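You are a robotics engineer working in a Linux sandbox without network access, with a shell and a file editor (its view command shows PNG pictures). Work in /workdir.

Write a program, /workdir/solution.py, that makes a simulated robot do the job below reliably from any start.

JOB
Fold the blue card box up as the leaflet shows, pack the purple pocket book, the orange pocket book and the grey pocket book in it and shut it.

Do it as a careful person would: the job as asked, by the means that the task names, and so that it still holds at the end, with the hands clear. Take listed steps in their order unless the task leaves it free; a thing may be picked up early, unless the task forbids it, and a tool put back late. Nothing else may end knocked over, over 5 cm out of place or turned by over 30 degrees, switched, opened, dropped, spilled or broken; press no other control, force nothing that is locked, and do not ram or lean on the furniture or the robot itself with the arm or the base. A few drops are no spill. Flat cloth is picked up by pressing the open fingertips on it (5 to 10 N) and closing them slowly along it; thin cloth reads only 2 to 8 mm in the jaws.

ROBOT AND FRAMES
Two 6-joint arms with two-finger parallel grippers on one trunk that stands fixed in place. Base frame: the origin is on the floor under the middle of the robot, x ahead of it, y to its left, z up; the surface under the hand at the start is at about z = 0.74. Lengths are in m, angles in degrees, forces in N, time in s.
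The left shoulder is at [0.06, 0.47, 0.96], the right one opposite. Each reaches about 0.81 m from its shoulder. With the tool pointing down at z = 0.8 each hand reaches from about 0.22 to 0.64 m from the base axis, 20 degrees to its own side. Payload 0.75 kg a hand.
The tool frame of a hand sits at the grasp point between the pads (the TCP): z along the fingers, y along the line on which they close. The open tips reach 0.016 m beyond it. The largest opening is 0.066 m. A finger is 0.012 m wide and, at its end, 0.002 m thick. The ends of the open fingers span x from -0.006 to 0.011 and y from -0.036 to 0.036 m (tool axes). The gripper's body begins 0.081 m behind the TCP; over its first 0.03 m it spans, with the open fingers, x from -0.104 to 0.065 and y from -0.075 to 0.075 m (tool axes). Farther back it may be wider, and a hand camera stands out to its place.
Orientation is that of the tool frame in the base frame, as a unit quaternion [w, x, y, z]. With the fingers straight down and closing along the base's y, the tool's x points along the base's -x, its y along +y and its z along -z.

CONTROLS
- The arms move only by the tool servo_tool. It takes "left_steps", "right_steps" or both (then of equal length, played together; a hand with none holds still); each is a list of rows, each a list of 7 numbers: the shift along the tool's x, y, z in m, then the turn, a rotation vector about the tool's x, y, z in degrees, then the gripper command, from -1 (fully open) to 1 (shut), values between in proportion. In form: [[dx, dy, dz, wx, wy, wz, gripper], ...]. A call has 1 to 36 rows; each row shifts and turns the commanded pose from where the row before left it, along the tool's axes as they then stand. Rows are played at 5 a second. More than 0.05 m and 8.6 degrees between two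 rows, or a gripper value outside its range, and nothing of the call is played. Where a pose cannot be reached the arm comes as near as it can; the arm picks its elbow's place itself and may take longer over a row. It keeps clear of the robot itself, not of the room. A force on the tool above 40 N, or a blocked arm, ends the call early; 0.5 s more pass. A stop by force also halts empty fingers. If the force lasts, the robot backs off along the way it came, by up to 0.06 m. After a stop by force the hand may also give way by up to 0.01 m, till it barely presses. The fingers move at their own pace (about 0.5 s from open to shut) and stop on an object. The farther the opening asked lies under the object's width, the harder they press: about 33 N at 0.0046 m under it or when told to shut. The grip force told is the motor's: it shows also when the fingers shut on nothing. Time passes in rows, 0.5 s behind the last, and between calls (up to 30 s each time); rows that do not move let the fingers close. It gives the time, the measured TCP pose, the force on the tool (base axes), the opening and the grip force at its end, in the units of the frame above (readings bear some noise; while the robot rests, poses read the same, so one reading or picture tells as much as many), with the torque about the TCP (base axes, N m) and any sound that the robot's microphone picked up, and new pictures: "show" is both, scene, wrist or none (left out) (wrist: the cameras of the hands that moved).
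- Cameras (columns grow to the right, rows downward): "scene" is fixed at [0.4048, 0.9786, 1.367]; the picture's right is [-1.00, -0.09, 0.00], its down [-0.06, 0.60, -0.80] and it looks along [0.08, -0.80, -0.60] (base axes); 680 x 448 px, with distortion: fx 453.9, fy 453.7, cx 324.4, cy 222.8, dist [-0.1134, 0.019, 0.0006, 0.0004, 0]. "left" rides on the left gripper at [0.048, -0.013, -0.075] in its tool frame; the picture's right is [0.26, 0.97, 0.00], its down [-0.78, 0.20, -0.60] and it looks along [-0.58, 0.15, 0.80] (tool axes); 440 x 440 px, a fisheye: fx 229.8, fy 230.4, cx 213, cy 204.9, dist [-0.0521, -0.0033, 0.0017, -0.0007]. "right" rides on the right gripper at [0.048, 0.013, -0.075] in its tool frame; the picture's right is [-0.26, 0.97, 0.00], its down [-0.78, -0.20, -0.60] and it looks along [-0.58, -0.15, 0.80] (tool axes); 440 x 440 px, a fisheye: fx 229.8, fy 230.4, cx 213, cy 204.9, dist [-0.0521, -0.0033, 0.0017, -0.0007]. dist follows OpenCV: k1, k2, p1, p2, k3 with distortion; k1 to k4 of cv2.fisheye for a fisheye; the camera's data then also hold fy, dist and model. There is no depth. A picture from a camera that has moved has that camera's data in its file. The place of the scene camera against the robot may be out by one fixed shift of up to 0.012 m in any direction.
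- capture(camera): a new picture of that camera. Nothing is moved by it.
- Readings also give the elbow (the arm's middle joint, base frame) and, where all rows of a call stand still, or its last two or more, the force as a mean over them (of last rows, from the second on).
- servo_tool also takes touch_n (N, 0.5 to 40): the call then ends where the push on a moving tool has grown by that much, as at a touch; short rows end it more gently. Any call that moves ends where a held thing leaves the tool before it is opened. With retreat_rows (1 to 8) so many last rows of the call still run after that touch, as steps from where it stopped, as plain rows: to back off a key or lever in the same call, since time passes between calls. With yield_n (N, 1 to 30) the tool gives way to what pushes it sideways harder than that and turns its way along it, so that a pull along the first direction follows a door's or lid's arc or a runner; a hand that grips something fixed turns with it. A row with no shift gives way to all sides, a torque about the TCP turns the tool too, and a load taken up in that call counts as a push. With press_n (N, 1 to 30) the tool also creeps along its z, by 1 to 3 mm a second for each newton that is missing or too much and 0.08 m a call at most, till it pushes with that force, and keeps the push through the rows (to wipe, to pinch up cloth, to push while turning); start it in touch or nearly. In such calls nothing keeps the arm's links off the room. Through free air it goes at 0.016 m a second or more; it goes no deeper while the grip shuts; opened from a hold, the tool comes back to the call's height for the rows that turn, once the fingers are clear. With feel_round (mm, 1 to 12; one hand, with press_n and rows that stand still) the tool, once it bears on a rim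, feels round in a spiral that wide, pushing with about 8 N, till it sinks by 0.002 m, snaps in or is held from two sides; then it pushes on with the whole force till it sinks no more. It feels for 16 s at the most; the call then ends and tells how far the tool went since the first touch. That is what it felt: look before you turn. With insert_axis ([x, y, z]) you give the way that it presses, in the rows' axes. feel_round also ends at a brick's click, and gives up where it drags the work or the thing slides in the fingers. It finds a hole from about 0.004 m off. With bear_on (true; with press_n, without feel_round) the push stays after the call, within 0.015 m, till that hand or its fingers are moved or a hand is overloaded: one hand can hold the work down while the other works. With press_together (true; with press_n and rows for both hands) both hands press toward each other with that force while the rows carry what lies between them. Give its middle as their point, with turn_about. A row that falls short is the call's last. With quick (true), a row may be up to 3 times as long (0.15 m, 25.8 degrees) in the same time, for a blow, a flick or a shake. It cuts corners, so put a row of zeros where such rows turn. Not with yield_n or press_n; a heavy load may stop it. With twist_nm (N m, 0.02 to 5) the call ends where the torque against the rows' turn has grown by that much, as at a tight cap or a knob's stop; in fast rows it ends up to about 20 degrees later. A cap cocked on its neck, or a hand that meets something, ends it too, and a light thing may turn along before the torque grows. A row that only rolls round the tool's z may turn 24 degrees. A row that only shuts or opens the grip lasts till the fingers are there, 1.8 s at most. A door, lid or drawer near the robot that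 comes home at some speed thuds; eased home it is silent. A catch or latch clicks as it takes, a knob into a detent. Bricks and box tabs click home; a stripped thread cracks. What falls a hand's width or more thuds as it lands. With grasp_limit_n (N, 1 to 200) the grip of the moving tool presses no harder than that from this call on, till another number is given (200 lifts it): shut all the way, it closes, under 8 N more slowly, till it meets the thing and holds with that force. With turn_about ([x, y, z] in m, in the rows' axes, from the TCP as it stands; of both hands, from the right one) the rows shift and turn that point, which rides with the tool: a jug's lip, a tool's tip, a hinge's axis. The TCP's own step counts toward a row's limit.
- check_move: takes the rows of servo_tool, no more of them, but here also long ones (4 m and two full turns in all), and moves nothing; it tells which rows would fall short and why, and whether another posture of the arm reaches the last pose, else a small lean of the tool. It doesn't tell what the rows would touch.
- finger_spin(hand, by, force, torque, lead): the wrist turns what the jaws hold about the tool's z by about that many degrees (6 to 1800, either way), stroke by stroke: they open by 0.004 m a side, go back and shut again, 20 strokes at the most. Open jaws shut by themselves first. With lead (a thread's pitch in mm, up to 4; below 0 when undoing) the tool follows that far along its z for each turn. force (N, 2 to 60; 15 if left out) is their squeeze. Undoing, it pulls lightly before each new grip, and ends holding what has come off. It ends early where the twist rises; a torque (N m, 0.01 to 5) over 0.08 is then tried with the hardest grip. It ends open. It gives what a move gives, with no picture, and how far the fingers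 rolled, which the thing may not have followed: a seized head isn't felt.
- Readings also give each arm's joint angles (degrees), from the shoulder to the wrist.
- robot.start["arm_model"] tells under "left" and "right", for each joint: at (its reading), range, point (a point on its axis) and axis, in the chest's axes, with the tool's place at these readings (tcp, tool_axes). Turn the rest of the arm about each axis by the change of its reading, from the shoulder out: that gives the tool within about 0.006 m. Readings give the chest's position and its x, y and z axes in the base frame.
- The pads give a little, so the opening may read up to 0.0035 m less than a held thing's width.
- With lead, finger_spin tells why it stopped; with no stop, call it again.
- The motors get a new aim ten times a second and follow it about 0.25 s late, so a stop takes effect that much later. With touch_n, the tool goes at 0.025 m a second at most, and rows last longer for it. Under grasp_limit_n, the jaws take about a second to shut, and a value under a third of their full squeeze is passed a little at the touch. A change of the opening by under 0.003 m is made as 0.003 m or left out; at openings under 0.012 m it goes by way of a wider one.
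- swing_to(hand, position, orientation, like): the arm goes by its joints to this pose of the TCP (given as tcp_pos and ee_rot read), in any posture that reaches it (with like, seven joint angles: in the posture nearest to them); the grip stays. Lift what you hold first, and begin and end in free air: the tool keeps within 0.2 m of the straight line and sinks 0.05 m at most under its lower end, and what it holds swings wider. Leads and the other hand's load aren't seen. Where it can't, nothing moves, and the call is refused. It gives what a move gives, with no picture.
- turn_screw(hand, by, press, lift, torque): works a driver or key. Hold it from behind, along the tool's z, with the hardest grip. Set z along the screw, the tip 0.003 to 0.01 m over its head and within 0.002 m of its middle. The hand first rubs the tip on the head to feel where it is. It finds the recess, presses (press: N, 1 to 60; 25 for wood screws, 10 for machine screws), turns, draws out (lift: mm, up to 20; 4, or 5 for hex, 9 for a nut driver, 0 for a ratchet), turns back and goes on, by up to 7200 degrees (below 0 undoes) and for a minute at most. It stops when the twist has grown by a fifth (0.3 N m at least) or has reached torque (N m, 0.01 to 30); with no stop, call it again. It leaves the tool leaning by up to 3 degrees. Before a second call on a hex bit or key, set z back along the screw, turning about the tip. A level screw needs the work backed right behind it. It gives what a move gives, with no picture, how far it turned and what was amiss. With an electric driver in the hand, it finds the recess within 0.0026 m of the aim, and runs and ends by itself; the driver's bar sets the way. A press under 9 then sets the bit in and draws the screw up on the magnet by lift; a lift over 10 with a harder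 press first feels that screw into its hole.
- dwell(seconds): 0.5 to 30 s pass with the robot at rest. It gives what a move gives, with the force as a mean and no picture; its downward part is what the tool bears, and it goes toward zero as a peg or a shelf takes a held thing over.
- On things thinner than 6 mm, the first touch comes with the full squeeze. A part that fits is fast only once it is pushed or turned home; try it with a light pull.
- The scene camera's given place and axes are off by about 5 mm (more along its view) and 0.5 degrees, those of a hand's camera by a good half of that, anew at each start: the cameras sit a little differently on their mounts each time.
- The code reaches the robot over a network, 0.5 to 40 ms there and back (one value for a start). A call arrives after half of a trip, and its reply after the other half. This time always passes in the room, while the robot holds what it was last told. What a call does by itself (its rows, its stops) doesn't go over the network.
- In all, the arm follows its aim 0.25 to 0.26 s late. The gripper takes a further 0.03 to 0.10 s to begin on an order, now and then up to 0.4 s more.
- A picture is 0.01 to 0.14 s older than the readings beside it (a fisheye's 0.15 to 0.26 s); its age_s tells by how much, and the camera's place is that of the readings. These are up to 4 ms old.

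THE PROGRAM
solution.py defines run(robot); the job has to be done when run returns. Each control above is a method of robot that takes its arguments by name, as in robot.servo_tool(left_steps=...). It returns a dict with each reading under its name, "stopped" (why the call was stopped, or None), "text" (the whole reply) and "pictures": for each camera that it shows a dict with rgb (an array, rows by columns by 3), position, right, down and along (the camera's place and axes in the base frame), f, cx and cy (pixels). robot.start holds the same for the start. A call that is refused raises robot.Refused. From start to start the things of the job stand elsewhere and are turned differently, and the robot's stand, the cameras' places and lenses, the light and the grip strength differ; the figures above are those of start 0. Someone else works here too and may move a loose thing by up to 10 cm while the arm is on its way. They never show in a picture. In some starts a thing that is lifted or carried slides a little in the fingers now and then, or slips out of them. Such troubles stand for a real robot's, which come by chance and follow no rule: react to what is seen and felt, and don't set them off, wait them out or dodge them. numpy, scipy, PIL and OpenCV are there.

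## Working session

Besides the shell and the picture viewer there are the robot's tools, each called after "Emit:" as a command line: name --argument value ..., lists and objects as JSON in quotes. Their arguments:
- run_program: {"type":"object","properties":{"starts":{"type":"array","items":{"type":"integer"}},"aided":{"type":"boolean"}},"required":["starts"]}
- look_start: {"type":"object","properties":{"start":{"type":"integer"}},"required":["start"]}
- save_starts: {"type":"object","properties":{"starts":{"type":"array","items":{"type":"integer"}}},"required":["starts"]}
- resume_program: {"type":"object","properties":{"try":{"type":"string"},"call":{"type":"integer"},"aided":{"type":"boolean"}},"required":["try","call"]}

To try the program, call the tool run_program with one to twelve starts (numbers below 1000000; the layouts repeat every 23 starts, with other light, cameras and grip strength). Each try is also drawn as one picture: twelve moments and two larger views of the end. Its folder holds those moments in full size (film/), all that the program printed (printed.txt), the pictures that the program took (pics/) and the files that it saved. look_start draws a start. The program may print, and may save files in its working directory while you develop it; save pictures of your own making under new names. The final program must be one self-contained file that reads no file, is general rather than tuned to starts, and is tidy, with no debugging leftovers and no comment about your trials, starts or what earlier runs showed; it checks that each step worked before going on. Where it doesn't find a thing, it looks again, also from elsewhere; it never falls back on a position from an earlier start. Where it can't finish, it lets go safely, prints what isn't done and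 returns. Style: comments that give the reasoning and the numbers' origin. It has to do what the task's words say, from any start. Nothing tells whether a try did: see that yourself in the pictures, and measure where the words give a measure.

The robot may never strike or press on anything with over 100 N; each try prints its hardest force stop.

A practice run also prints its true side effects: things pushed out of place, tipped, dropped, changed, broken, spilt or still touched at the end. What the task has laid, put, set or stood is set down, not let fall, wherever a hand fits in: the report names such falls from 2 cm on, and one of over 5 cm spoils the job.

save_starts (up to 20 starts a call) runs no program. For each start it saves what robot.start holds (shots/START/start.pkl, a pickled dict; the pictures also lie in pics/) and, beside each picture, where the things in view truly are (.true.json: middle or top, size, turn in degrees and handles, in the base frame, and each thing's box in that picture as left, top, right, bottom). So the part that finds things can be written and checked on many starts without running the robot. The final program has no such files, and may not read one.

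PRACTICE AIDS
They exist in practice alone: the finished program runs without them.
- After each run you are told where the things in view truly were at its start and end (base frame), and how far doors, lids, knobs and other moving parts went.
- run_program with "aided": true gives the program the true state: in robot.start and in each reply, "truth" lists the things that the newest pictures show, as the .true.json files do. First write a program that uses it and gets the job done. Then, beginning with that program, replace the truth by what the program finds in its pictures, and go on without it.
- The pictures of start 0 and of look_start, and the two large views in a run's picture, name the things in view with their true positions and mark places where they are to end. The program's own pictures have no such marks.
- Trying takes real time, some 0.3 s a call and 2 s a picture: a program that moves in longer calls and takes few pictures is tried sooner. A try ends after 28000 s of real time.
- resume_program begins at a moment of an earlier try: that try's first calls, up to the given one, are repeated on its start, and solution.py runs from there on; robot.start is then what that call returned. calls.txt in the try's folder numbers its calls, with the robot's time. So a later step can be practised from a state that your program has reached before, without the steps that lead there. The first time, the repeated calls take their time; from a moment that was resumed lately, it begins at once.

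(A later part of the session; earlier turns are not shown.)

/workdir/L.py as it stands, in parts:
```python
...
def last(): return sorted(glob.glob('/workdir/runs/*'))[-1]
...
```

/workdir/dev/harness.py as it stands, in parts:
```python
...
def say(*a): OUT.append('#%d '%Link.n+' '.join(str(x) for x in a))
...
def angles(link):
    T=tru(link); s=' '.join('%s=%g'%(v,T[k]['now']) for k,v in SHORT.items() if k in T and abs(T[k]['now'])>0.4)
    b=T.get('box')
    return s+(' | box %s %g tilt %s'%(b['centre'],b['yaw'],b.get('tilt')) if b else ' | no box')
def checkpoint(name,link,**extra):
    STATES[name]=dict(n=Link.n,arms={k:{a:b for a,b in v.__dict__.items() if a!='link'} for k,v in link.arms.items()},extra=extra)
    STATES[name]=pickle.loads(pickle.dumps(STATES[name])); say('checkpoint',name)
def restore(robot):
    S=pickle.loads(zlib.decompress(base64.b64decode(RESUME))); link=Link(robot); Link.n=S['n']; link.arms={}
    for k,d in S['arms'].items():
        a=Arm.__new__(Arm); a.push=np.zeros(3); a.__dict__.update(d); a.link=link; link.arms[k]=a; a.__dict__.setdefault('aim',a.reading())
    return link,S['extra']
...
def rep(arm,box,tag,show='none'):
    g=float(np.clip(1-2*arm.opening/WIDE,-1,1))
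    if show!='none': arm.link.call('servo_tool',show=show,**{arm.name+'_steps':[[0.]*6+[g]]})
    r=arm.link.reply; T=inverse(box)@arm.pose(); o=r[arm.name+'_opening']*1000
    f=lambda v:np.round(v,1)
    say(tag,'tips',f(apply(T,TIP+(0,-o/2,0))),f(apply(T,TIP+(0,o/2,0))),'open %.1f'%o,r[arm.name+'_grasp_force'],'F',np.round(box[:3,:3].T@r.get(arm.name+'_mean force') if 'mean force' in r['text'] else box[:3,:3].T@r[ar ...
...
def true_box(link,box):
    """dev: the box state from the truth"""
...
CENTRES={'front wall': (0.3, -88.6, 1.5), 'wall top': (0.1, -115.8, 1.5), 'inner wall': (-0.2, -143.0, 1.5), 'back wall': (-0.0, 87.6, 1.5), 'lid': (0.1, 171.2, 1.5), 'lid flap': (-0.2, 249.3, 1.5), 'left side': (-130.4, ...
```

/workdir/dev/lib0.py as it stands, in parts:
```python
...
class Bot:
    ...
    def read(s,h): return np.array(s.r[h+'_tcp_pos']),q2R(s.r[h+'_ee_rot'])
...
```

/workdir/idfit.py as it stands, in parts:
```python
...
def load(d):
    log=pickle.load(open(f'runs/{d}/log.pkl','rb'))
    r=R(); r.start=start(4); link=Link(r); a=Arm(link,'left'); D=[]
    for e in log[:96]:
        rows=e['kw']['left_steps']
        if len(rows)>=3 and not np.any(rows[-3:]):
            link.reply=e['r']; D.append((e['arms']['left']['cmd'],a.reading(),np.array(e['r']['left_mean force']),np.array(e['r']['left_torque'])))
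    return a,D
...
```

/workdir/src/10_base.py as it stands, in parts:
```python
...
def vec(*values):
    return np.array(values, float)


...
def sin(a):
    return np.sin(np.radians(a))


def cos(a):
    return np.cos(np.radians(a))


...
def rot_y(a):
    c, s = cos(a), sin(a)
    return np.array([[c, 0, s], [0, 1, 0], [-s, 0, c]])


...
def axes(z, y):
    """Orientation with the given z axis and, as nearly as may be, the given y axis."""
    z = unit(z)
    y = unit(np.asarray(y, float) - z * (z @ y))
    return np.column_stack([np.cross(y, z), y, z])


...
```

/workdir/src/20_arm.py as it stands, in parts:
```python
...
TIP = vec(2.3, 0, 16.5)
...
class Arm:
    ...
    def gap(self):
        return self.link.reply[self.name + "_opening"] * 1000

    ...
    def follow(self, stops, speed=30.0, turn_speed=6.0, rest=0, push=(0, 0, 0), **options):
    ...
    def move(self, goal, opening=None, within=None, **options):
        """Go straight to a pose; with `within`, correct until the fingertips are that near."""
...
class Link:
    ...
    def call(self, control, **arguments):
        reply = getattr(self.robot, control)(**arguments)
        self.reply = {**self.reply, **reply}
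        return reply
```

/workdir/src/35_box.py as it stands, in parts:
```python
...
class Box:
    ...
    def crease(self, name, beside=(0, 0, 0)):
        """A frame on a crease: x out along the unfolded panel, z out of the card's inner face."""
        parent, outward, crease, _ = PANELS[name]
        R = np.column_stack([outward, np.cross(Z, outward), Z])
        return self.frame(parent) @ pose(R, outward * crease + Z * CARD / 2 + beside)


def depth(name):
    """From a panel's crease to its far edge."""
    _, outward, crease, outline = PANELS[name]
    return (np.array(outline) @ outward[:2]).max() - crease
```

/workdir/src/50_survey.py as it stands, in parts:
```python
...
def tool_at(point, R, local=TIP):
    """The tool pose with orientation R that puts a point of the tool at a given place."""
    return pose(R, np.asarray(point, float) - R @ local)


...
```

```bash
cd /workdir && cat src/30_cam.py src/40_blank.py src/50_survey.py dev/harness.py mk.py
```

```text
# --------------------------------------------------------------------------------------- cameras

class Camera:
    """A picture together with the camera that took it."""

    def __init__(self, picture):
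        self.rgb = np.asarray(picture["rgb"], np.float32)
        u, _, v = np.linalg.svd(np.column_stack([picture[k] for k in ("right", "down", "along")]))
        self.pose = pose(u @ v, np.array(picture["position"]) * 1000)
        self.focal = vec(picture["f"], picture.get("fy", picture["f"]))
        self.centre = vec(picture["cx"], picture["cy"])
        self.dist = np.r_[picture.get("dist", []), np.zeros(5)]
        self.fisheye = picture.get("model") == "fisheye"

    def project(self, points, T=None):
        T = self.pose if T is None else T
        x, y, z = np.moveaxis((np.asarray(points, float) - T[:3, 3]) @ T[:3, :3], -1, 0)
        k = self.dist
        if self.fisheye:
            r = np.hypot(x, y) + 1e-9
            t = np.minimum(np.arctan2(r, z), 1.5)
            t2 = t * t
            s = t * (1 + t2 * (k[0] + t2 * (k[1] + t2 * (k[2] + t2 * k[3])))) / r
            u, v = x * s, y * s
        else:
            x, y = x / np.maximum(z, 1.0), y / np.maximum(z, 1.0)
            r2 = np.minimum(x * x + y * y, 2.0)
            s = 1 + r2 * (k[0] + r2 * (k[1] + r2 * k[4]))
            u = x * s + 2 * k[2] * x * y + k[3] * (r2 + 2 * x * x)
            v = y * s + k[2] * (r2 + 2 * y * y) + 2 * k[3] * x * y
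        return np.stack([u, v], -1) * self.focal + self.centre

    def sample(self, image, pixels):
        return map_coordinates(image, [pixels[..., 1], pixels[..., 0]], order=1)

    def plan_view(self, frame, low, high, step):
        """The picture laid on the xy plane of a frame; rows run along y, columns along x."""
        gx, gy = np.meshgrid(np.arange(low[0], high[0], step), np.arange(low[1], high[1], step))
        pixels = self.project(apply(frame, np.stack([gx, gy, 0 * gx], -1))).astype(np.float32)
        return cv2.remap(self.rgb, pixels[..., 0], pixels[..., 1], cv2.INTER_LINEAR)


def blueness(rgb):
    """About +0.3 on the card, -0.35 on the wood and 0 on grey and black, in any light."""
    return (rgb[..., 2] - rgb[..., 0]) / (rgb.sum(-1) + 20)


# --------------------------------------------------------------------------------- the flat blank

# The box frame has its origin on the table under the middle of the base, x along the base's long
# side and y towards the lid. The outline (right half) was measured in hand camera pictures.
CARD = 3.0
HALF_OUTLINE = [(0, -165.3), (42, -165.3), (43, -168.2), (75, -168.2), (76, -165.3), (101, -165.3),
                (104.2, -119), (106.2, -112), (106.2, -64), (109.8, -64), (109.8, -120.7),
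                (143.5, -120.7), (153, -100), (153, -61), (154.8, -61), (154.8, 61), (152.8, 61),
                (152.8, 95.3), (143.2, 116), (110, 116), (110, 64), (106.2, 64), (106.2, 112),
                (102.2, 112), (102.2, 117.5), (115, 122.4), (126.7, 134.7), (137.2, 151.8),
                (142, 164.5), (142, 207.8), (102.2, 222.8), (102.2, 230), (96.3, 230), (86.3, 269.1),
                (0, 269.1)]
OUTLINE = np.array(HALF_OUTLINE + [(-x, y) for x, y in HALF_OUTLINE[-2:0:-1]], float)
SLOTS = [np.array([(x, -60), (x, -55.3), (x + 36, -55.3), (x + 36, -60)]) for x in (41, -77)]


def edge_samples(polygon, spacing=3.0):
    """Points along the longer edges of an anticlockwise polygon, with their outward normals."""
    points, normals = [], []
    for a, b in zip(polygon, np.roll(polygon, -1, 0)):
        length = np.linalg.norm(b - a)
        if length >= 12:
            t = (b - a) / length
            for s in np.arange(3, length - 2.9, spacing):
                points.append([*(a + t * s), CARD])
                normals.append([t[1], -t[0], 0])
    return np.array(points), np.array(normals)


BLANK_EDGE, BLANK_NORMAL = (np.vstack(part) for part in zip(*map(edge_samples, [OUTLINE] + SLOTS)))


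def match_blank(camera, centre, reach, yaws):
    """The place of the flat blank that best explains a picture's blue and wood, and its score."""
    step, half = 5.0, 300.0
    low, high = centre - reach - half, centre + reach + half
    blue = blueness(camera.plan_view(on_table(0, 0, 0), low, high + 1, step))
    evidence = (blue > 0.12).astype(np.float32) - (blue < -0.15)
    size = int(2 * half / step) + 1
    best = (-np.inf, None)
    for yaw in yaws:
        mask = np.zeros((size, size), np.uint8)
        corners = (OUTLINE @ rot_z(yaw)[:2, :2].T + half) / step
        cv2.fillPoly(mask, [np.round(corners * 16).astype(np.int32)], 1, shift=4)
        template = 2.0 * mask - cv2.dilate(mask, np.ones((9, 9)))
        score = cv2.matchTemplate(evidence, template.astype(np.float32), cv2.TM_CCORR)
        row, column = np.unravel_index(np.argmax(score), score.shape)
        if score[row, column] / mask.sum() > best[0]:
            best = (score[row, column] / mask.sum(), on_table(*(low + half + step * vec(column, row)), yaw))
    return best


def nudged(T, x):
    """A pose shifted by x[:3] and turned about its own origin by x[3:], both in outer axes."""
    return pose(rot(x[3:6]) @ T[:3, :3], T[:3, 3] + x[:3])


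def fit_blank(camera, start, radii=(20, 12, 6, 4, 3, 3)):
    """Fit the camera's pose in the box frame to the flat blank's outline.

    Returns the pose, its information matrix and the number of edge points that agree with it."""
    contrast = camera.rgb[..., 2] - camera.rgb[..., 0]
    brightness = camera.rgb.sum(-1) + 20
    T, index = start, np.arange(len(BLANK_EDGE))
    for radius in radii:
        pixels = camera.project(BLANK_EDGE, T)
        tangent = camera.project(BLANK_EDGE + np.cross(Z, BLANK_NORMAL), T) - pixels
        normal = tangent[:, ::-1] * [1, -1] / (np.linalg.norm(tangent, axis=1)[:, None] + 1e-9)
        normal *= np.sign(((camera.project(BLANK_EDGE + BLANK_NORMAL, T) - pixels) * normal).sum(1))[:, None]
        # Along each normal, the steepest step from blue card to bright wood.
        s = np.arange(-radius - 2, radius + 2.01, 0.5)
        line = pixels[:, None] + normal[:, None] * s[None, :, None]
        c, b = camera.sample(contrast, line), camera.sample(brightness, line) + 1e-3
        fall = c[:, 2:-6] - c[:, 6:-2]
        fits = (c[:, :-8] > 0.1 * b[:, :-8]) & (c[:, 8:] < -0.12 * b[:, 8:]) & (b[:, 8:] > 100)
        k = np.argmax(fall * fits * (1 - 0.3 * np.abs(s[4:-4]) / radius), 1)
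        found = fits[index, k] & (k > 0) & (k < fall.shape[1] - 1) & (fall[index, k] > 20)
        k = np.clip(k, 1, fall.shape[1] - 2)
        before, peak, after = fall[index, k - 1], fall[index, k], fall[index, k + 1]
        offset = s[4:-4][k] + 0.5 * np.clip(0.5 * (before - after) / np.minimum(before - 2 * peak + after, -1e-6), -1, 1)
        J = np.column_stack([((camera.project(BLANK_EDGE, nudged(T, d)) - pixels) * normal).sum(1) / 0.01
                             for d in 0.01 * np.eye(6)])
        damping = np.diag([0.003] * 3 + [0.02] * 3) * radius
        x = np.zeros(6)
        for n in range(8):
            weight = found / (1 + ((offset - J @ x) / max(0.4, 0.6 * radius / (2 + n))) ** 2)
            x = np.linalg.solve(J.T @ (J * weight[:, None]) + damping, J.T @ (weight * offset))
        T = nudged(T, x)
    return T, J.T @ (J * weight[:, None]), int((found & (np.abs(offset - J @ x) < 0.7)).sum())


def tip_corners(opening):
    return np.array([TIP_CORNER * (1, side, 1) + (0, side * opening / 2, 0) for side in (-1, 1)])


def find_tips(camera, mount):
    """The topmost pixels of the two fingertips, where they stand against the blue card."""
    blurred = cv2.GaussianBlur(camera.rgb, (0, 0), 0.8)
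    found = []
    for corner in tip_corners(camera.opening):
        x0, y0 = (camera.project(corner, mount) - (25, 35)).astype(int)
        patch = cv2.resize(blurred[y0:y0 + 70, x0:x0 + 50], None, fx=4, fy=4, interpolation=cv2.INTER_CUBIC)
        if blueness(patch[:20]).min() < 0.05:
            continue
        contrast = patch[..., 2] - patch[..., 0]
        finger = contrast < (np.percentile(contrast[:40], 50) + np.percentile(contrast, 2)) / 2
        count, labels = cv2.connectedComponents(finger.astype(np.uint8))
        touching = labels[-1][labels[-1] > 0]
        if len(touching):
            rows, columns = np.nonzero(labels == np.bincount(touching).argmax())
            top = vec(columns[rows <= rows.min() + 1].mean(), rows.min())
            if 8 < top[0] < 192 and top[1] > 20:
                found.append((corner, (top + 0.5) / 4 - 0.5 + (x0, y0)))
    return found


def calibrate(arm, views, tips, box):
    """Joint offsets, camera mount and the blank's place that best explain all views of it."""
    whiten = [np.linalg.cholesky(np.linalg.inv(np.linalg.inv(info) + np.diag([0.04] * 3 + [0.0025] * 3))).T
              for _, _, info in views]

    def unpack(x):
        mount = pose(arm.given_mount[:3, :3] @ rot(x[9:12]), arm.given_mount[:3, 3] + x[6:9])
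        return x[:6], mount, on_table(*(box[:2, 3] + x[12:14]), yaw_of(box) + x[14])

    def residuals(x):
        offsets, mount, place = unpack(x)
        # The errors to be expected, from the robot's description.
        out = [x / vec(1, 1, 1, 4, 4, 4, 4, 4, 4, 0.4, 0.4, 0.4, 30, 30, 5)]
        for (camera, seen, _), W in zip(views, whiten):
            T = inverse(place) @ arm.forward(camera.joints + offsets) @ mount
            out.append(W @ np.r_[T[:3, 3] - seen[:3, 3], turn_of(T[:3, :3] @ seen[:3, :3].T)])
        out += [(views[0][0].project(corner, mount) - pixel) / 0.6 for corner, pixel in tips]
        return np.concatenate(out)

    x = gauss_newton(residuals, np.zeros(15))
    arm.offsets, arm.mount, place = unpack(x)
    return place, np.sqrt(np.mean(residuals(x) ** 2))


# ------------------------------------------------------------------- finding the blank, calibrating

DOWN = axes(-Z, Y)


def tool_at(point, R, local=TIP):
    """The tool pose with orientation R that puts a point of the tool at a given place."""
    return pose(R, np.asarray(point, float) - R @ local)


def reachable(arm, T, margin=4.0):
    q = arm.joints(T)
    return q is not None and (q > JOINT_MIN + margin).all() and (q < JOINT_MAX - margin).all() and q[4] > 12


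def view_blank(arm, box):
    """One picture of the flat blank, with the camera's pose in the box frame as fitted to it."""
    camera = arm.look()
    _, rough = match_blank(camera, box[:2, 3], vec(60, 60), yaw_of(box) + np.arange(-12, 13, 2))
    seen, info, agreeing = fit_blank(camera, inverse(rough) @ camera.pose)
    return (camera, seen, info) if agreeing > 120 else None


def survey(arm, box):
    """Look at the blank from several postures and calibrate the arm on it."""
    middle = apply(box, (0, 25, 0))
    heading = rot_z(atan2(*(middle - arm.shoulder)[1::-1]))
    views, tips = [], []
    # Lean of the tool (about the radial and the tangential axis), its spin, its distance.
    for lean, spin, distance in (((0, 0), 0, 200), ((0, -30), 0, 190), ((35, 0), -60, 160), ((0, 15), -85, 130),
                                 ((-35, 0), 0, 160), ((-20, -15), 85, 150), ((0, 15), 60, 130), ((0, 0), 0, 100)):
        R = heading @ rot((*lean, 0)) @ rot_z(spin) @ DOWN
        T = tool_at(middle, R, vec(-10, 0, distance))
        if reachable(arm, T):
            arm.move(T, 50, speed=45, turn_speed=8)
            view = view_blank(arm, box)
            if view:
                views.append(view)
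                tips += find_tips(view[0], arm.mount)
    box, misfit = calibrate(arm, views, tips, box)
    say(len(views), len(tips), misfit, arm.offsets, arm.mount[:3, 3], box[:3, 3], yaw_of(box))
    return box


# ---- dev harness
import pickle, traceback, base64, zlib, time
np.set_printoptions(precision=2,suppress=True,linewidth=170)
LOG=[];OUT=[];STATES={}
def say(*a): OUT.append('#%d '%Link.n+' '.join(str(x) for x in a))
Link.n=0
_call=Link.call
def _logged(self,control,**kw):
    r=_call(self,control,**kw); Link.n+=1
    LOG.append(dict(n=Link.n,control=control,kw=kw,r=r,arms={k:dict(off=a.offsets,mount=a.mount,cmd=a.command,all=pickle.loads(pickle.dumps({k:v for k,v in a.__dict__.items() if k!='link'}))) for k,a in getattr(self,'arms',{}).items()}))
    return r
Link.call=_logged
_ai=Arm.__init__
def _arm_init(self,link,name):
    _ai(self,link,name); link.__dict__.setdefault('arms',{})[name]=self
Arm.__init__=_arm_init
def tru(link):
    return {t['name'].replace('blue card box','').strip() or 'box':t for t in link.reply.get('truth',[])}
SHORT={'left side':'LS','right side':'RS','left front ear':'LFE','right front ear':'RFE','left back ear':'LBE','right back ear':'RBE','front wall':'FW','wall top':'WT','inner wall':'IW','back wall':'BW','lid':'LID','lid flap':'FL','left lid wing':'LW','right lid wing':'RW'}
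def angles(link):
    T=tru(link); s=' '.join('%s=%g'%(v,T[k]['now']) for k,v in SHORT.items() if k in T and abs(T[k]['now'])>0.4)
    b=T.get('box')
    return s+(' | box %s %g tilt %s'%(b['centre'],b['yaw'],b.get('tilt')) if b else ' | no box')
def checkpoint(name,link,**extra):
    STATES[name]=dict(n=Link.n,arms={k:{a:b for a,b in v.__dict__.items() if a!='link'} for k,v in link.arms.items()},extra=extra)
    STATES[name]=pickle.loads(pickle.dumps(STATES[name])); say('checkpoint',name)
def restore(robot):
    S=pickle.loads(zlib.decompress(base64.b64decode(RESUME))); link=Link(robot); Link.n=S['n']; link.arms={}
    for k,d in S['arms'].items():
        a=Arm.__new__(Arm); a.push=np.zeros(3); a.__dict__.update(d); a.link=link; link.arms[k]=a; a.__dict__.setdefault('aim',a.reading())
    return link,S['extra']
def run(robot):
    try: main(robot)
    except Exception: say(traceback.format_exc()); print(traceback.format_exc()[-600:])
    pickle.dump(LOG,open('log.pkl','wb')); pickle.dump(STATES,open('states.pkl','wb')); open('out.txt','w').write('\n'.join(OUT)+'\n')
def rep(arm,box,tag,show='none'):
    g=float(np.clip(1-2*arm.opening/WIDE,-1,1))
    if show!='none': arm.link.call('servo_tool',show=show,**{arm.name+'_steps':[[0.]*6+[g]]})
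    r=arm.link.reply; T=inverse(box)@arm.pose(); o=r[arm.name+'_opening']*1000
    f=lambda v:np.round(v,1)
    say(tag,'tips',f(apply(T,TIP+(0,-o/2,0))),f(apply(T,TIP+(0,o/2,0))),'open %.1f'%o,r[arm.name+'_grasp_force'],'F',np.round(box[:3,:3].T@r.get(arm.name+'_mean force') if 'mean force' in r['text'] else box[:3,:3].T@r[arm.name+'_contact_force']),angles(arm.link), r['text'][r['text'].find('sound'):][:60] if 'sound' in r['text'] else '')
def tbox(link,box,ref):
    t=tru(link)['box']; return on_table(*(box[:2,3]+np.array(t['centre'][:2])*1000-ref),yaw_of(box))

FLAT={}
def true_box(link,box):
    """dev: the box state from the truth"""
    T=tru(link); P=[];Q=[]
    for k in PANELS:
        if k in T: box.angles[k]=T[k]['now']
    box.place=np.eye(4)
    for k,t in T.items():
        if k in CENTRES: P.append(apply(box.frame(k if k!='box' else 'base'),CENTRES[k])[:2]); Q.append(np.array(t['centre'][:2])*1000)
    P=np.array(P);Q=np.array(Q);p=P-P.mean(0);q=Q-Q.mean(0)
    yaw=atan2((p[:,0]*q[:,1]-p[:,1]*q[:,0]).sum(),(p*q).sum())
    box.place=on_table(*(Q.mean(0)-rot_z(yaw)[:2,:2]@P.mean(0)),yaw)
    return box
CENTRES={'front wall': (0.3, -88.6, 1.5), 'wall top': (0.1, -115.8, 1.5), 'inner wall': (-0.2, -143.0, 1.5), 'back wall': (-0.0, 87.6, 1.5), 'lid': (0.1, 171.2, 1.5), 'lid flap': (-0.2, 249.3, 1.5), 'left side': (-130.4, -0.2, 1.5), 'left front ear': (-130.7, -90.1, 1.5), 'left back ear': (-130.4, 87.4, 1.5), 'left lid wing': (-119.7, 174.1, 1.5), 'box': (0.0, 0.0, 1.5)}
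import sys,glob,pickle,base64,zlib
# mk.py experiment [run_dir checkpoint]
s=''.join(open(f).read() for f in sorted(glob.glob('src/*.py')))+open('dev/harness.py').read()
if len(sys.argv)>2:
    S=pickle.load(open(f'runs/{sys.argv[2]}/states.pkl','rb'))[sys.argv[3]]
    s+='RESUME=%r\n'%base64.b64encode(zlib.compress(pickle.dumps(S))); print('resume',sys.argv[2],'call',S['n'])
else: s+='RESUME=None\n'
open('solution.py','w').write(s+open(sys.argv[1]).read())
```

```bash
cd /workdir && cat dev/e8.py dev/e11.py; cat L.py sheet.py; cat runs/020_start4/out.txt | cut -c1-220 | tail -30; cat runs/023_start4/out.txt | cut -c1-220 | tail -20
```

```text
def main(robot):
    link,ex=restore(robot); L=link.arms['left']; box=ex['box']
    for s in (1,-1):
        def P(x,z,phi,o):
            R=rot_y(-s*phi)@axes(-Z,-X)
            return box@tool_at((s*x,0,z),R,TIP+(0,s*o/2,0))
        p0=-2.4; zc=2.8; F=vec(0,0,-22)
        L.move(P(97,60,p0,64),64); L.move(P(97,12,p0,64),speed=10);L.move(P(97,6,p0,64),speed=2,within=0.7); rep(L,box,'above')
        L.follow([(P(97,3,p0,64),None)],speed=1,rest=1)
        L.follow([(P(97,zc,p0,64),None)],rest=1,push=F); rep(L,box,'push')
        L.follow([(P(97,zc,p0,58),58)],speed=1,push=F)
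        F=F+box[:3,0]*-s*5
        L.follow([(P(96,zc,p0,58),0)],rest=5,push=F,grasp_limit_n=10); rep(L,box,'o')
        for phi in (3,8,14,20,26,32,40,48): 
            o=link.reply['left_opening']*1000
            if o<30: break
            L.follow([(P(96-0.2*phi,zc+1.5*sin(phi),phi,o),0)],turn_speed=1.5,rest=2,push=F); rep(L,box,'phi%d'%phi); say((box[:3,:3].T@link.reply['left_torque']).round(2))
        L.follow([(P(96-0.2*phi,5,phi,64),64)],rest=3,grasp_limit_n=200); rep(L,box,'open')
        L.move(P(80,60,phi,64)); rep(L,box,'later','scene')
        box=tbox(link,ex['box'],(367,157))
    checkpoint('lifted',link,box=box)
def main(robot):
    link,ex=restore(robot); L=link.arms['left']; box=ex['box']
    def H(x,z,a,off=0): return box@tool_at((-x,0,z),rot_y(a-90)@axes(-Z,-X),TIP+(0,off,0))
    def G(th,r,a,off=0): return H(106.5+r*cos(th),1.5+r*sin(th),a,off)
    t=73; L.move(G(t,70,t),20)
    for top,hold in ((140,0),(140,0),(140,10),(140,30),(140,60),(140,120),(140,240)):
        box=tbox(link,ex['box'],(379,149))
        L.move(G(t,28,t),speed=8); L.follow([(G(t,28,t),0)],rest=3)
        L.follow([(G(u,27,u),0) for u in np.linspace(t,top,8)[1:]],turn_speed=6); a=tru(link)['left side']['now']; t0=time.time()
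        for k in range(0,hold,30): link.call('dwell',seconds=min(30,hold))
        t0=time.time()-t0
        L.follow([(G(u,27,u),0) for u in np.linspace(top,t+8,6)[1:]],turn_speed=6)
        L.follow([(G(t+8,28,t+8),30)],rest=3); t=tru(link)['left side']['now']; say(top,a,hold,'->',t,'real',t0)
    for k in range(4): link.call('dwell',seconds=30); say(tru(link)['left side']['now'])
import glob
exec(''.join(open(f).read() for f in sorted(glob.glob('/workdir/src/*.py')))+open('/workdir/dev/harness.py').read())
import json
def last(): return sorted(glob.glob('/workdir/runs/*'))[-1]
def truth0(i):
    T={}
    for c in ['scene','left','right']:
        for t in json.load(open(f'/workdir/shots/{i}/pics/000_{c}.true.json'))['things']: T[t['name'].replace('blue card box','').strip() or 'box']=t
    return T
def start(i): return pickle.load(open(f'/workdir/shots/{i}/start.pkl','rb'))
import sys
from PIL import Image
def sheet(files,out,cols,scale=1.0):
    ims=[Image.open(f).convert('RGB') for f in files]
    w=max(i.width for i in ims);h=max(i.height for i in ims)
    w=int(w*scale);h=int(h*scale)
    rows=(len(ims)+cols-1)//cols
    S=Image.new('RGB',(w*cols,h*rows))
    for k,i in enumerate(ims):
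        S.paste(i.resize((int(i.width*scale),int(i.height*scale)),Image.LANCZOS),((k%cols)*w,(k//cols)*h))
    S.save(out)
if __name__=='__main__':
    sheet(sys.argv[4:],sys.argv[1],int(sys.argv[2]),float(sys.argv[3]))
#27 phi8 tips [144.5  -3.7   9.4] [90.8 -3.1  2.9] open 54.0 8.8 F [11.  3. 21.] RS=11.2 | box [0.364, 0.165, 0.741] -74 tilt 0 
#27 [-0.08  0.74 -0.09]
#28 phi14 tips [141.   -4.1  15.2] [89.3 -3.4  3.3] open 53.1 8.6 F [ 9.  2. 23.] RS=17.8 | box [0.364, 0.167, 0.741] -75 tilt 0 
#28 [-0.07  0.83 -0.12]
#29 phi20 tips [136.9  -4.9  20.1] [87.8 -4.2  3.2] open 51.9 8.0 F [ 7.  2. 23.] RS=24 | box [0.363, 0.169, 0.741] -75 tilt 0 
#29 [ 0.05  0.56 -0.07]
#30 phi26 tips [106.1  -3.6   9.3] [92.4 -3.7  3.2] open 15.0 0.1 F [-5. -2. 25.] RS=6.2 | box [0.364, 0.166, 0.741] -74 tilt 0 
#30 [-0.15  0.3  -0.09]
#31 open tips [144.1  -0.7  39.7] [90.  -0.4  5.6] open 64.0 0.0 F [ 6.  3. -4.] RS=6.2 | box [0.364, 0.173, 0.741] -75 tilt 0 
#33 later tips [133.1  -1.1  93.9] [78.8 -1.  60. ] open 64.0 0.0 F [ 6.  3. -4.] RS=6.2 | box [0.364, 0.173, 0.741] -75 tilt 0 
#37 above tips [-96.5   0.    5.8] [-160.5    0.1    3.2] open 64.0 0.1 F [1. 1. 2.] RS=6.2 | box [0.364, 0.173, 0.741] -75 tilt 0 
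#39 push tips [-96.6  -1.    2.4] [-160.7   -0.5   -0.4] open 64.2 0.7 F [ 2.  0. 22.] RS=6.2 | box [0.364, 0.173, 0.741] -75 tilt 0 
#41 o tips [-97.3  -0.8   2.6] [-155.5   -0.4    0.6] open 58.2 9.2 F [-8. -4. 22.] LS=0.7 RS=6.2 | box [0.363, 0.174, 0.741] -75 tilt 0 
#42 phi3 tips [-97.2  -0.9   2.5] [-155.1   -0.5    5.7] open 58.0 8.2 F [-9. -5. 20.] LS=7.2 RS=6.2 | box [0.364, 0.174, 0.741] -75 tilt 0 
#42 [ 0.03 -0.68 -0.07]
#43 phi8 tips [-96.8  -0.9   2.7] [-153.8   -0.3   10.8] open 57.6 8.5 F [-10.  -4.  20.] LS=13.4 RS=6.2 | box [0.364, 0.174, 0.741] -75 tilt 0 
#43 [-0.03 -0.66 -0.07]
#44 phi14 tips [-95.6   0.2   3. ] [-150.3    0.6   16.5] open 56.3 8.0 F [-11.  -5.  20.] LS=19.8 RS=6.2 | box [0.365, 0.172, 0.741] -75 tilt 0 
#44 [-0.05 -0.54 -0.04]
#45 phi20 tips [-94.7   0.5   3.2] [-147.     1.1   22.1] open 55.6 8.9 F [-12.  -5.  21.] LS=27 RS=6.2 | box [0.365, 0.171, 0.741] -75 tilt 0 
#45 [-0.1  -0.46 -0.11]
#46 phi26 tips [-93.    1.2   3.2] [-142.2    1.7   27.4] open 54.8 7.6 F [-12.  -4.  20.] LS=33.9 RS=6.2 | box [0.367, 0.169, 0.741] -75 tilt 0 
#46 [-0.1  -0.38 -0.08]
#47 phi32 tips [-93.4   0.8   4.1] [-125.4    0.8   23.6] open 37.5 0.1 F [-7. -2. 11.] LS=13 RS=6.2 | box [0.367, 0.169, 0.741] -75 tilt 0 
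#47 [-0.07  0.03  0.03]
#48 phi40 tips [-96.4  -2.8   6.5] [-96.4  -2.8   6.5] open 0.0 9.8 F [-5. -2.  2.] LS=13 RS=6.2 | box [0.366, 0.168, 0.742] -75 tilt 0 
#48 [ 0.03 -0.17 -0.01]
#49 open tips [-86.6   0.2   6.8] [-129.1    0.1   54.6] open 64.0 0.0 F [-5. -3.  2.] LS=13 RS=6.2 | box [0.372, 0.161, 0.742] -74 tilt 0 
#51 later tips [-80.3   0.1  60.1] [-122.8    0.   107.9] open 64.0 0.0 F [ 0.  0. -4.] LS=13 RS=6.2 | box [0.372, 0.161, 0.742] -74 tilt 0 
#51 checkpoint lifted
#77 140 137.9 0 -> 75.3 real 2.86102294921875e-06
#82 140 138.0 0 -> 77.0 real 3.0994415283203125e-06
#88 140 138.0 10 -> 82.6 real 10.964660167694092
#94 140 137.8 30 -> 82.6 real 30.986600399017334
#101 140 138.1 60 -> 82.6 real 64.12432289123535
#110 140 138.0 120 -> 82.6 real 124.76674103736877
#123 140 138.1 240 -> 82.7 real 260.49448823928833
#124 82.7
#125 82.7
#126 82.7
#127 82.7
```

View /workdir/start0/pics/000_scene.png

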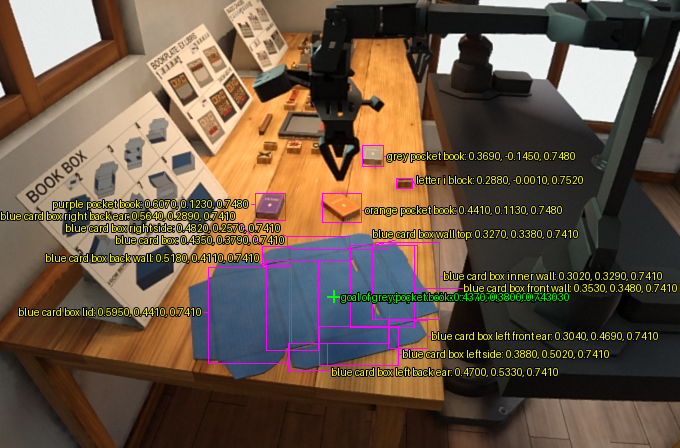

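```bash
cd /workdir && cat >> dev/harness.py <<'EOF'
for _k,_v in list(CENTRES.items()):
    if _k.startswith('left'): CENTRES['right'+_k[4:]]=(-_v[0],_v[1],_v[2])
EOF
cat > dev/e12.py <<'EOF'
def ratchet(L,box,name,flip,plan,beside=(0,0,0)):
    link=L.link; Lf=depth(name)
    for n,(d,top) in enumerate(plan):
        true_box(link,box); C=box.crease(name,vec(*beside))
        def P(phi,o,up=0,drift=0):
            return C@tool_at((-d-1.8-drift,0,1.3+up),rot_y(-phi)@axes(-Z,flip*X),TIP+(0,-flip*(o/2+1.8),0))
        p0=-2.4 if n==0 else 0; F=vec(0,0,-22); W=65
        if n==0: L.move(P(p0,W,60),W)
        L.move(P(p0,W,4),W,speed=10,within=0.8); rep(L,C,'above')
        L.follow([(P(p0,W),None)],speed=1.5)
        L.follow([(P(p0,W),None)],rest=1,push=F); rep(L,C,'push')
        F=F-C[:3,0]*5
        th=box.angles[name]; o=d+Lf*cos(th)+1.5*sin(th)
        L.follow([(P(p0,o),o-5)],rest=5,push=F,grasp_limit_n=10); rep(L,C,'o')
        if n==0: dd=L.gap()-Lf
        else: dd=d
        h=Lf*sin(th)
        def O(phi): return dd*cos(phi)+Lf*np.sqrt(max(0.3,1-((h+dd*sin(phi))/Lf)**2))
        L.follow([(P(phi,O(phi),0,0.15*phi),O(phi)-5 if n else 0) for phi in np.arange(0,top+0.1,1.5)],push=F); rep(L,C,'top'); say(O(top))
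        dr=0.15*top
        if n:
            end=d*0.45
            L.follow([(P(top,o,0,dr),o) for o in np.arange(O(top)-8,end,-3.5)],push=F,rest=2,grasp_limit_n=15); rep(L,C,'closed')
            L.follow([(P(top,end-3,0,dr),3)],push=F,rest=2); rep(L,C,'closed2')
        link.call('dwell',seconds=5 if n else 3); rep(L,C,'held')
        F=vec(0,0,-15)
        L.follow([(P(top,o,0,dr),o) for o in np.linspace(L.gap(),W,8 if n else 3)[1:]],push=F); rep(L,C,'open')
        L.follow([(P(phi,W,0,dr),W) for phi in np.linspace(top,0 if n==0 else 15,9)[1:]],push=F/2); rep(L,C,'back')
        L.follow([(P(0 if n==0 else 15,W,6 if n==0 else 70,dr),W)],speed=10); rep(L,C,'up')
def main(robot):
    link,ex=restore(robot); L=link.arms['left']; box=Box(ex['box'])
    rep(L,box.place,'start','scene')
    ratchet(L,box,'left side',1,[(12,45),(20,45)])
    rep(L,box.place,'end','scene')
    ratchet(L,box,'right side',-1,[(12,45),(20,45)])
    rep(L,box.place,'end','scene')
    checkpoint('sides',link,box=box.place)
EOF
python3 mk.py dev/e12.py 007_start4 cal
```

```text
resume 007_start4 call 16
```

Emit:
resume_program --try "007_start4" --call 16 --aided true

```text
start 4: the program ran to its end; ended at 65 s after 20 calls; force stops 0; side effects: book box is still touched; book box left side is still touched; picture: runs/024_start4/film.png
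truly, at the start (base frame, m): blue card box middle [0.367, 0.157, 0.741], turned -74.0 degrees; purple pocket book middle [0.413, -0.101, 0.748], turned 72.0 degrees; blue card box inside top [0.369, 0.157, 0.743], turned -74.0 degrees; orange pocket book middle [0.335, -0.221, 0.748], turned 152.0 degrees; grey pocket book middle [0.337, -0.456, 0.748], turned 105.0 degrees; blue card box right front ear middle [0.318, 0.006, 0.741], turned to -0.0 degrees (shut 90.0, open 0.0); blue card box right side middle [0.404, 0.031, 0.741], turned to 0.0 degrees (shut 90.0, open 0.0); blue card box front wall middle [0.283, 0.132, 0.741], turned to -0.0 degrees (shut 90.0, open 0.0); blue card box wall top middle [0.256, 0.124, 0.741], turned to -0.0 degrees (shut 90.0, open 0.0); blue card box inner wall middle [0.231, 0.117, 0.741], turned to -0.0 degrees (shut 90.0, open 0.0); blue card box right back ear middle [0.488, 0.056, 0.741], turned to 0.0 degrees (shut 90.0, open 0.0); blue card box back wall middle [0.452, 0.182, 0.741], turned to -0.0 degrees (shut 90.0, open 0.0); blue card box left front ear middle [0.244, 0.257, 0.741], turned to -0.0 degrees (shut 90.0, open 0.0); blue card box left side middle [0.33, 0.282, 0.741], turned to 0.0 degrees (shut 90.0, open 0.0); letter i block middle [0.245, -0.217, 0.752], turned -88.0 degrees; blue card box right lid wing middle [0.568, 0.091, 0.741], turned to 0.0 degrees (shut 90.0, open 0.0)
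truly, at the end (base frame, m): blue card box middle [0.374, 0.143, 0.741], turned -75.0 degrees; purple pocket book middle [0.413, -0.101, 0.748], turned 72.0 degrees; blue card box inside top [0.376, 0.143, 0.743], turned -75.0 degrees; orange pocket book middle [0.335, -0.221, 0.748], turned 152.0 degrees; grey pocket book middle [0.337, -0.456, 0.748], turned 105.0 degrees; blue card box left side middle [0.35, 0.23, 0.76], turned to 130.7 degrees (shut 90.0, open 0.0); blue card box left back ear middle [0.434, 0.254, 0.76], turned to -1.0 degrees (shut 90.0, open 0.0); blue card box left front ear middle [0.263, 0.207, 0.76], turned to -1.0 degrees (shut 90.0, open 0.0); blue card box back wall middle [0.459, 0.166, 0.742], turned to 0.0 degrees (shut 90.0, open 0.0); blue card box front wall middle [0.289, 0.119, 0.742], turned to 0.0 degrees (shut 90.0, open 0.0); blue card box wall top middle [0.262, 0.112, 0.742], turned to -0.0 degrees (shut 90.0, open 0.0); blue card box inner wall middle [0.237, 0.105, 0.742], turned to -0.0 degrees (shut 90.0, open 0.0); blue card box left lid wing middle [0.51, 0.304, 0.742], turned to 0.0 degrees (shut 90.0, open 0.0); blue card box lid middle [0.539, 0.188, 0.742], turned to -0.0 degrees (shut 90.0, open 0.0); blue card box right side middle [0.409, 0.017, 0.742], turned to 0.0 degrees (shut 90.0, open 0.0); blue card box right back ear middle [0.493, 0.04, 0.742], turned to 0.0 degrees (shut 90.0, open 0.0)
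truly, parts that move: blue card box right front ear turns from 90 (shut) to 0 (open) degrees: -0 at the start, -0 to -0 on the way, -0 at the end; blue card box right side turns from 90 (shut) to 0 (open) degrees: 0 at the start, 0 to 0 on the way, 0 at the end; blue card box front wall turns from 90 (shut) to 0 (open) degrees: -0 at the start, -0 to 0.1 on the way, 0 at the end; blue card box wall top turns from 90 (shut) to 0 (open) degrees: -0 at the start, -0 to -0 on the way, -0 at the end; blue card box inner wall turns from 90 (shut) to 0 (open) degrees: -0 at the start, -0 to -0 on the way, -0 at the end; blue card box right back ear turns from 90 (shut) to 0 (open) degrees: 0 at the start, 0 to 0 on the way, 0 at the end; blue card box back wall turns from 90 (shut) to 0 (open) degrees: -0 at the start, -0 to -0 on the way, 0 at the end; blue card box left front ear turns from 90 (shut) to 0 (open) degrees: -0 at the start, -1 to -0 on the way, -1 at the end
20,45)])
    ~~~~~~~^^^^^^^^^^^^^^^^^^^^^^^^^^^^^^^^^^^^^^^
  File "solution.py", line 683, in ratchet
    L.follow([(P(top,o,0,dr),o) for o in np.arange(O(top)-8,end,-3.5)],push=F,rest=2,grasp_limit_n=15); rep(L,C,'closed')
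    ~~~~~~~~^^^^^^^^^^^^^^^^^^^^^^^^^^^^^^^^^^^^^^^^^^^^^^^^^^^^^^^^^^^^^^^^^^^^^^^^^^^^^^^^^^^^^^^^^^
  File "solution.py", line 262, in follow
    raise Stopped("the %s arm was stopped: %s" % (self.name, reply["stopped"]))
<run_path>.Stopped: the left arm was stopped: stopped in row 10 (left hand): the held thing left the tool; the commanded pose is now the measured one
```

```bash
cd /workdir && cat $(ls -d runs/*|tail -1)/out.txt | sed 's/  */ /g; s/tilt 0//; s/, 0.741//' | cut -c1-170
```

```text
#17 start tips [-14.6 -0.4 84.3] [-41.1 41.9 84.3] open 49.9 0.1 F [ 6. 4. -2.] | box [0.367, 0.157] -74  
#21 above tips [-10.5 -0. 5.5] [52.6 0.2 2.9] open 63.1 0.1 F [-3. -3. -4.] | box [0.367, 0.157] -74  
#23 push tips [-12.4 0.3 1. ] [50.7 0.2 -1.7] open 63.1 0.0 F [ 2. 0. 18.] | box [0.367, 0.157] -74  
#24 o tips [-12.3 0. 1.1] [48. -0.1 -1.6] open 60.4 8.7 F [ 7. 1. 19.] | box [0.367, 0.157] -74  
#25 top tips [-16.2 -1.6 2.5] [21.5 -2.1 40. ] open 53.2 8.9 F [13. 5. 22.] LS=59.7 | box [0.369, 0.154] -74  
#25 56.09213619552476
#26 held tips [-16.7 -1.7 2.5] [21. -2.2 40. ] open 53.1 8.7 F [13. 5. 23.] LS=59.7 | box [0.369, 0.153] -74  
#27 open tips [-18.9 -2.1 2.5] [26.5 -2.7 47.2] open 63.8 0.1 F [-3. -1. 13.] LS=30.6 | box [0.37, 0.151] -74  
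#28 back tips [-18.4 -1.9 1.3] [47. -2. 1.4] open 65.4 0.6 F [-4. -3. 4.] LS=30.6 | box [0.37, 0.151] -74  
#29 up tips [-17.4 -1.3 6.9] [47.9 -1. 6.9] open 65.3 0.0 F [-3. -3. -4.] LS=30.6 | box [0.37, 0.151, 0.742] -74  
#31 above tips [-19.4 0.5 5. ] [45.9 0.1 5.3] open 65.3 0.1 F [-4. -3. -4.] LS=30.6 | box [0.37, 0.151, 0.742] -74  
#33 push tips [-19.3 1.1 1.2] [45.8 1. 1.1] open 65.1 0.0 F [-1. -1. 23.] LS=30.6 | box [0.37, 0.151] -74  
#34 o tips [-18.7 1.4 1.2] [40.7 1.3 0.9] open 59.4 9.5 F [ 6. 2. 19.] LS=30.7 | box [0.37, 0.152] -74  
#35 top tips [-23.8 -0.8 2.5] [ 1.6 -1.1 27.7] open 35.8 0.2 F [ 8. 2. 19.] LS=102.2 | box [0.373, 0.145] -74  
#35 43.003307840717696
#36 Traceback (most recent call last):
 File "solution.py", line 632, in run
 try: main(robot)
 ~~~~^^^^^^^
 File "solution.py", line 693, in main
 ratchet(L,box,'left side',1,[(12,45),(20,45)])
 ~~~~~~~^^^^^^^^^^^^^^^^^^^^^^^^^^^^^^^^^^^^^^^
 File "solution.py", line 683, in ratchet
 L.follow([(P(top,o,0,dr),o) for o in np.arange(O(top)-8,end,-3.5)],push=F,rest=2,grasp_limit_n=15); rep(L,C,'closed')
 ~~~~~~~~^^^^^^^^^^^^^^^^^^^^^^^^^^^^^^^^^^^^^^^^^^^^^^^^^^^^^^^^^^^^^^^^^^^^^^^^^^^^^^^^^^^^^^^^^^
 File "solution.py", line 262, in follow
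 raise Stopped("the %s arm was stopped: %s" % (self.name, reply["stopped"]))
<run_path>.Stopped: the left arm was stopped: stopped in row 10 (left hand): the held thing left the tool; the commanded pose is now the measured one
```

```bash
cd /workdir && python3 -c "
from L import *
g=pickle.load(open(last()+'/log.pkl','rb'))
for e in g[-2:]: print(e['r']['text'][:700]); print([round(r[6],2) for r in e['kw']['left_steps']])
"; ls runs/024_start4/film; tail -3 runs/024_start4/calls.txt | cut -c1-300
```

```text
clock: 62.1
left_tcp_pos: [0.3496, 0.2316, 0.7683]
left_ee_rot: [-0.053, -0.129, 0.916, 0.377]
left_contact_force: [-3.9, 7.2, 18.6]
left_torque: [0.07, 0.39, 0.09]
left_opening: 0.0358
left_grasp_force: 0.2
left_joint angles: [48.6, 50.4, 0.0, 80.0, -17.4, 91.3, 71.0]
left_elbow: [0.238, 0.2679, 1.1052]
right_tcp_pos: [0.3641, -0.2033, 1.0388]
right_ee_rot: [-0.007, -0.004, 1.0, -0.005]
right_contact_force: [-0.9, -1.1, -1.1]
right_torque: [0.1, -0.12, 0.01]
right_opening: 0.066
right_grasp_force: 0.2
right_joint angles: [41.2, 9.5, 0.0, 82.0, 0.1, 89.6, 40.8]
right_elbow: [0.1409, -0.3989, 1.246]
left joints allow a turn about the tool's z of: [240.0, -100.0]
chest position: [-0.0003, -0.0
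[-0.71, -0.7, -0.69, -0.68, -0.67, -0.66, -0.65, -0.63, -0.62, -0.6, -0.59, -0.57, -0.55, -0.54, -0.52, -0.5, -0.48, -0.46, -0.44, -0.42, -0.39, -0.37, -0.35, -0.33, -0.3, -0.28, -0.25, -0.23, -0.2, -0.18, -0.15]
clock: 65.0
left_tcp_pos: [0.3526, 0.222, 0.7603]
left_ee_rot: [-0.056, -0.128, 0.913, 0.383]
left_contact_force: [-2.1, 0.5, 7.5]
left_mean force: [-7.51, 10.35, 22.36]
left_torque: [-0.17, 0.1, 0.07]
left_opening: 0.0138
left_grasp_force: 0.1
left_joint angles: [49.2, 53.5, 0.0, 75.8, -17.3, 93.3, 70.9]
left_elbow: [0.2411, 0.261, 1.0909]
right_tcp_pos: [0.3641, -0.2033, 1.0388]
right_ee_rot: [-0.007, -0.004, 1.0, -0.005]
right_contact_force: [-1.4, -1.4, -1.6]
right_mean force: [-1.66, -1.99, -1.39]
right_torque: [0.14, -0.09, -0.03]
right_opening: 0.066
right_grasp_force: 0.1
right_joint angles: [41.2, 9.5, 0.0, 82.0, 0.1, 89.6, 40.8]
right_elbow: [0.1409, -0.3989, 1.246]
left joints all
[-0.06, 0.05, 0.15, 0.26, 0.36, 0.47, 0.58, 0.68, 0.68, 0.68]
00_24s.png
01_25s.png
02_25s.png
03_31s.png
04_42s.png
05_42s.png
06_49s.png
07_49s.png
08_55s.png
09_62s.png
10_62s.png
11_65s.png
34 54.9 s servo_tool
35 62.1 s servo_tool
36 65.0 s servo_tool
```

View /workdir/runs/024_start4/film.png

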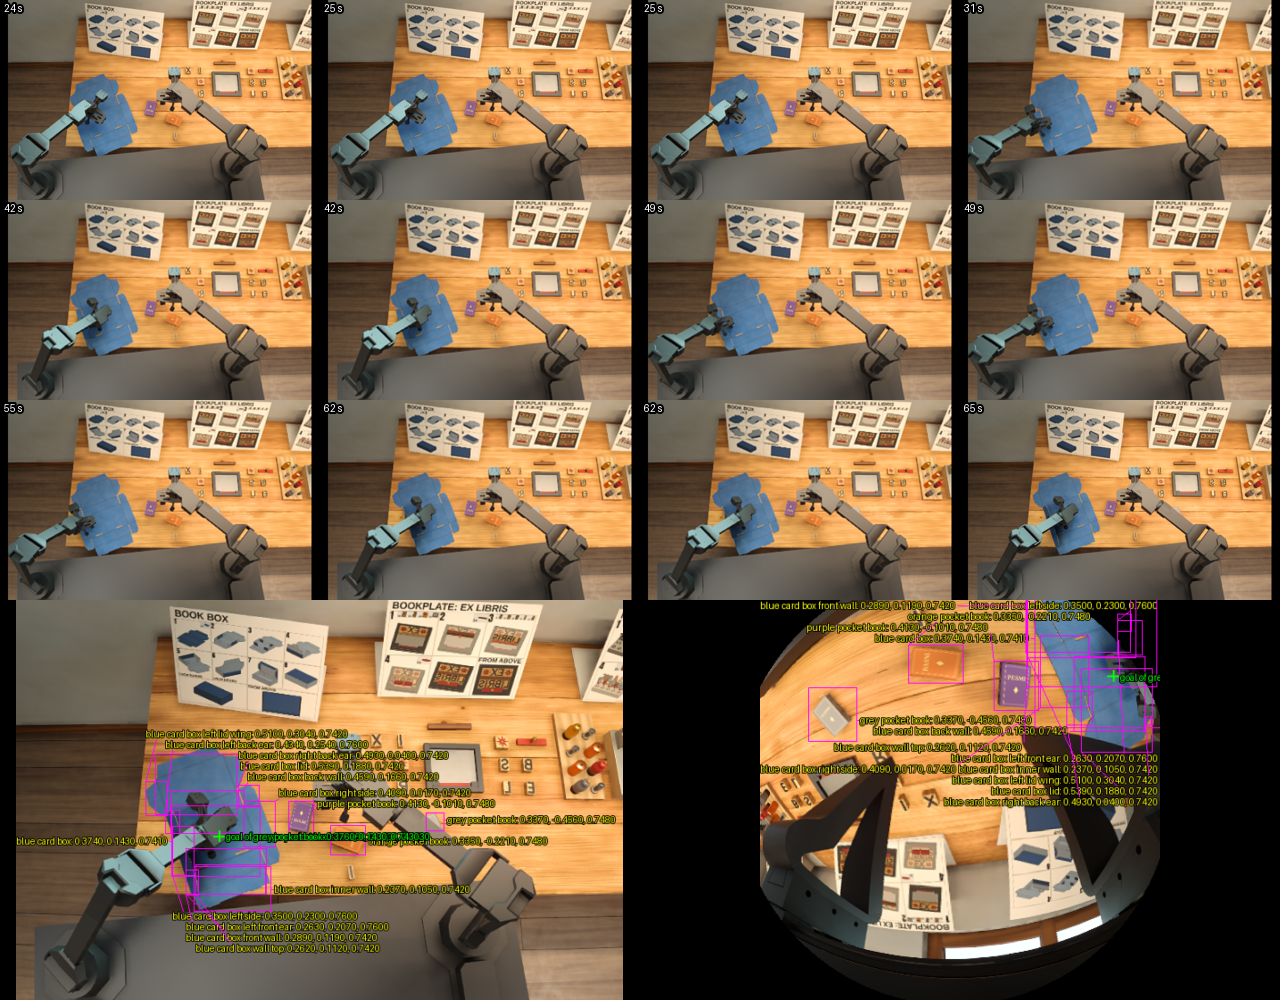

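```bash
cd /workdir && python3 - <<'EOF'
s=open('dev/e12.py').read()
s=s.replace("end=d*0.45","end=12.5").replace("(P(top,end-3,0,dr),3)],push=F,rest=2","(P(top,d*0.45,0,dr),0)],push=F,rest=4").replace("rest=2,grasp_limit_n=15","grasp_limit_n=15")
s=s.replace("; rep(L,C,'above')","").replace("; rep(L,C,'push')","").replace("; rep(L,C,'back')","").replace("; say(O(top))","").replace("; rep(L,C,'up')","")
s=s.replace("-1,[(12,45),(20,45)]","-1,[(12,45),(20,35),(36,40)]")
s=s.replace("0 if n==0 else 15","0 if n<len(plan)-1 else 15").replace("6 if n==0 else 70","6 if n<len(plan)-1 else 70")
s=s.replace("(P(p0,o),o-5)],rest=5","(P(p0,o),o-5)],rest=4")
open('dev/e12.py','w').write(s)
EOF
cat > o.sh <<'EOF'
cat $(ls -d /workdir/runs/*|tail -${1:-1}|head -1)/out.txt | sed 's/  */ /g; s/tilt 0//; s/, 0.74[12]//; s/\[ /[/g; s/ \]/]/g' | cut -c1-${2:-190}
EOF
chmod +x o.sh; python3 mk.py dev/e12.py 007_start4 cal
```

```text
resume 007_start4 call 16
```

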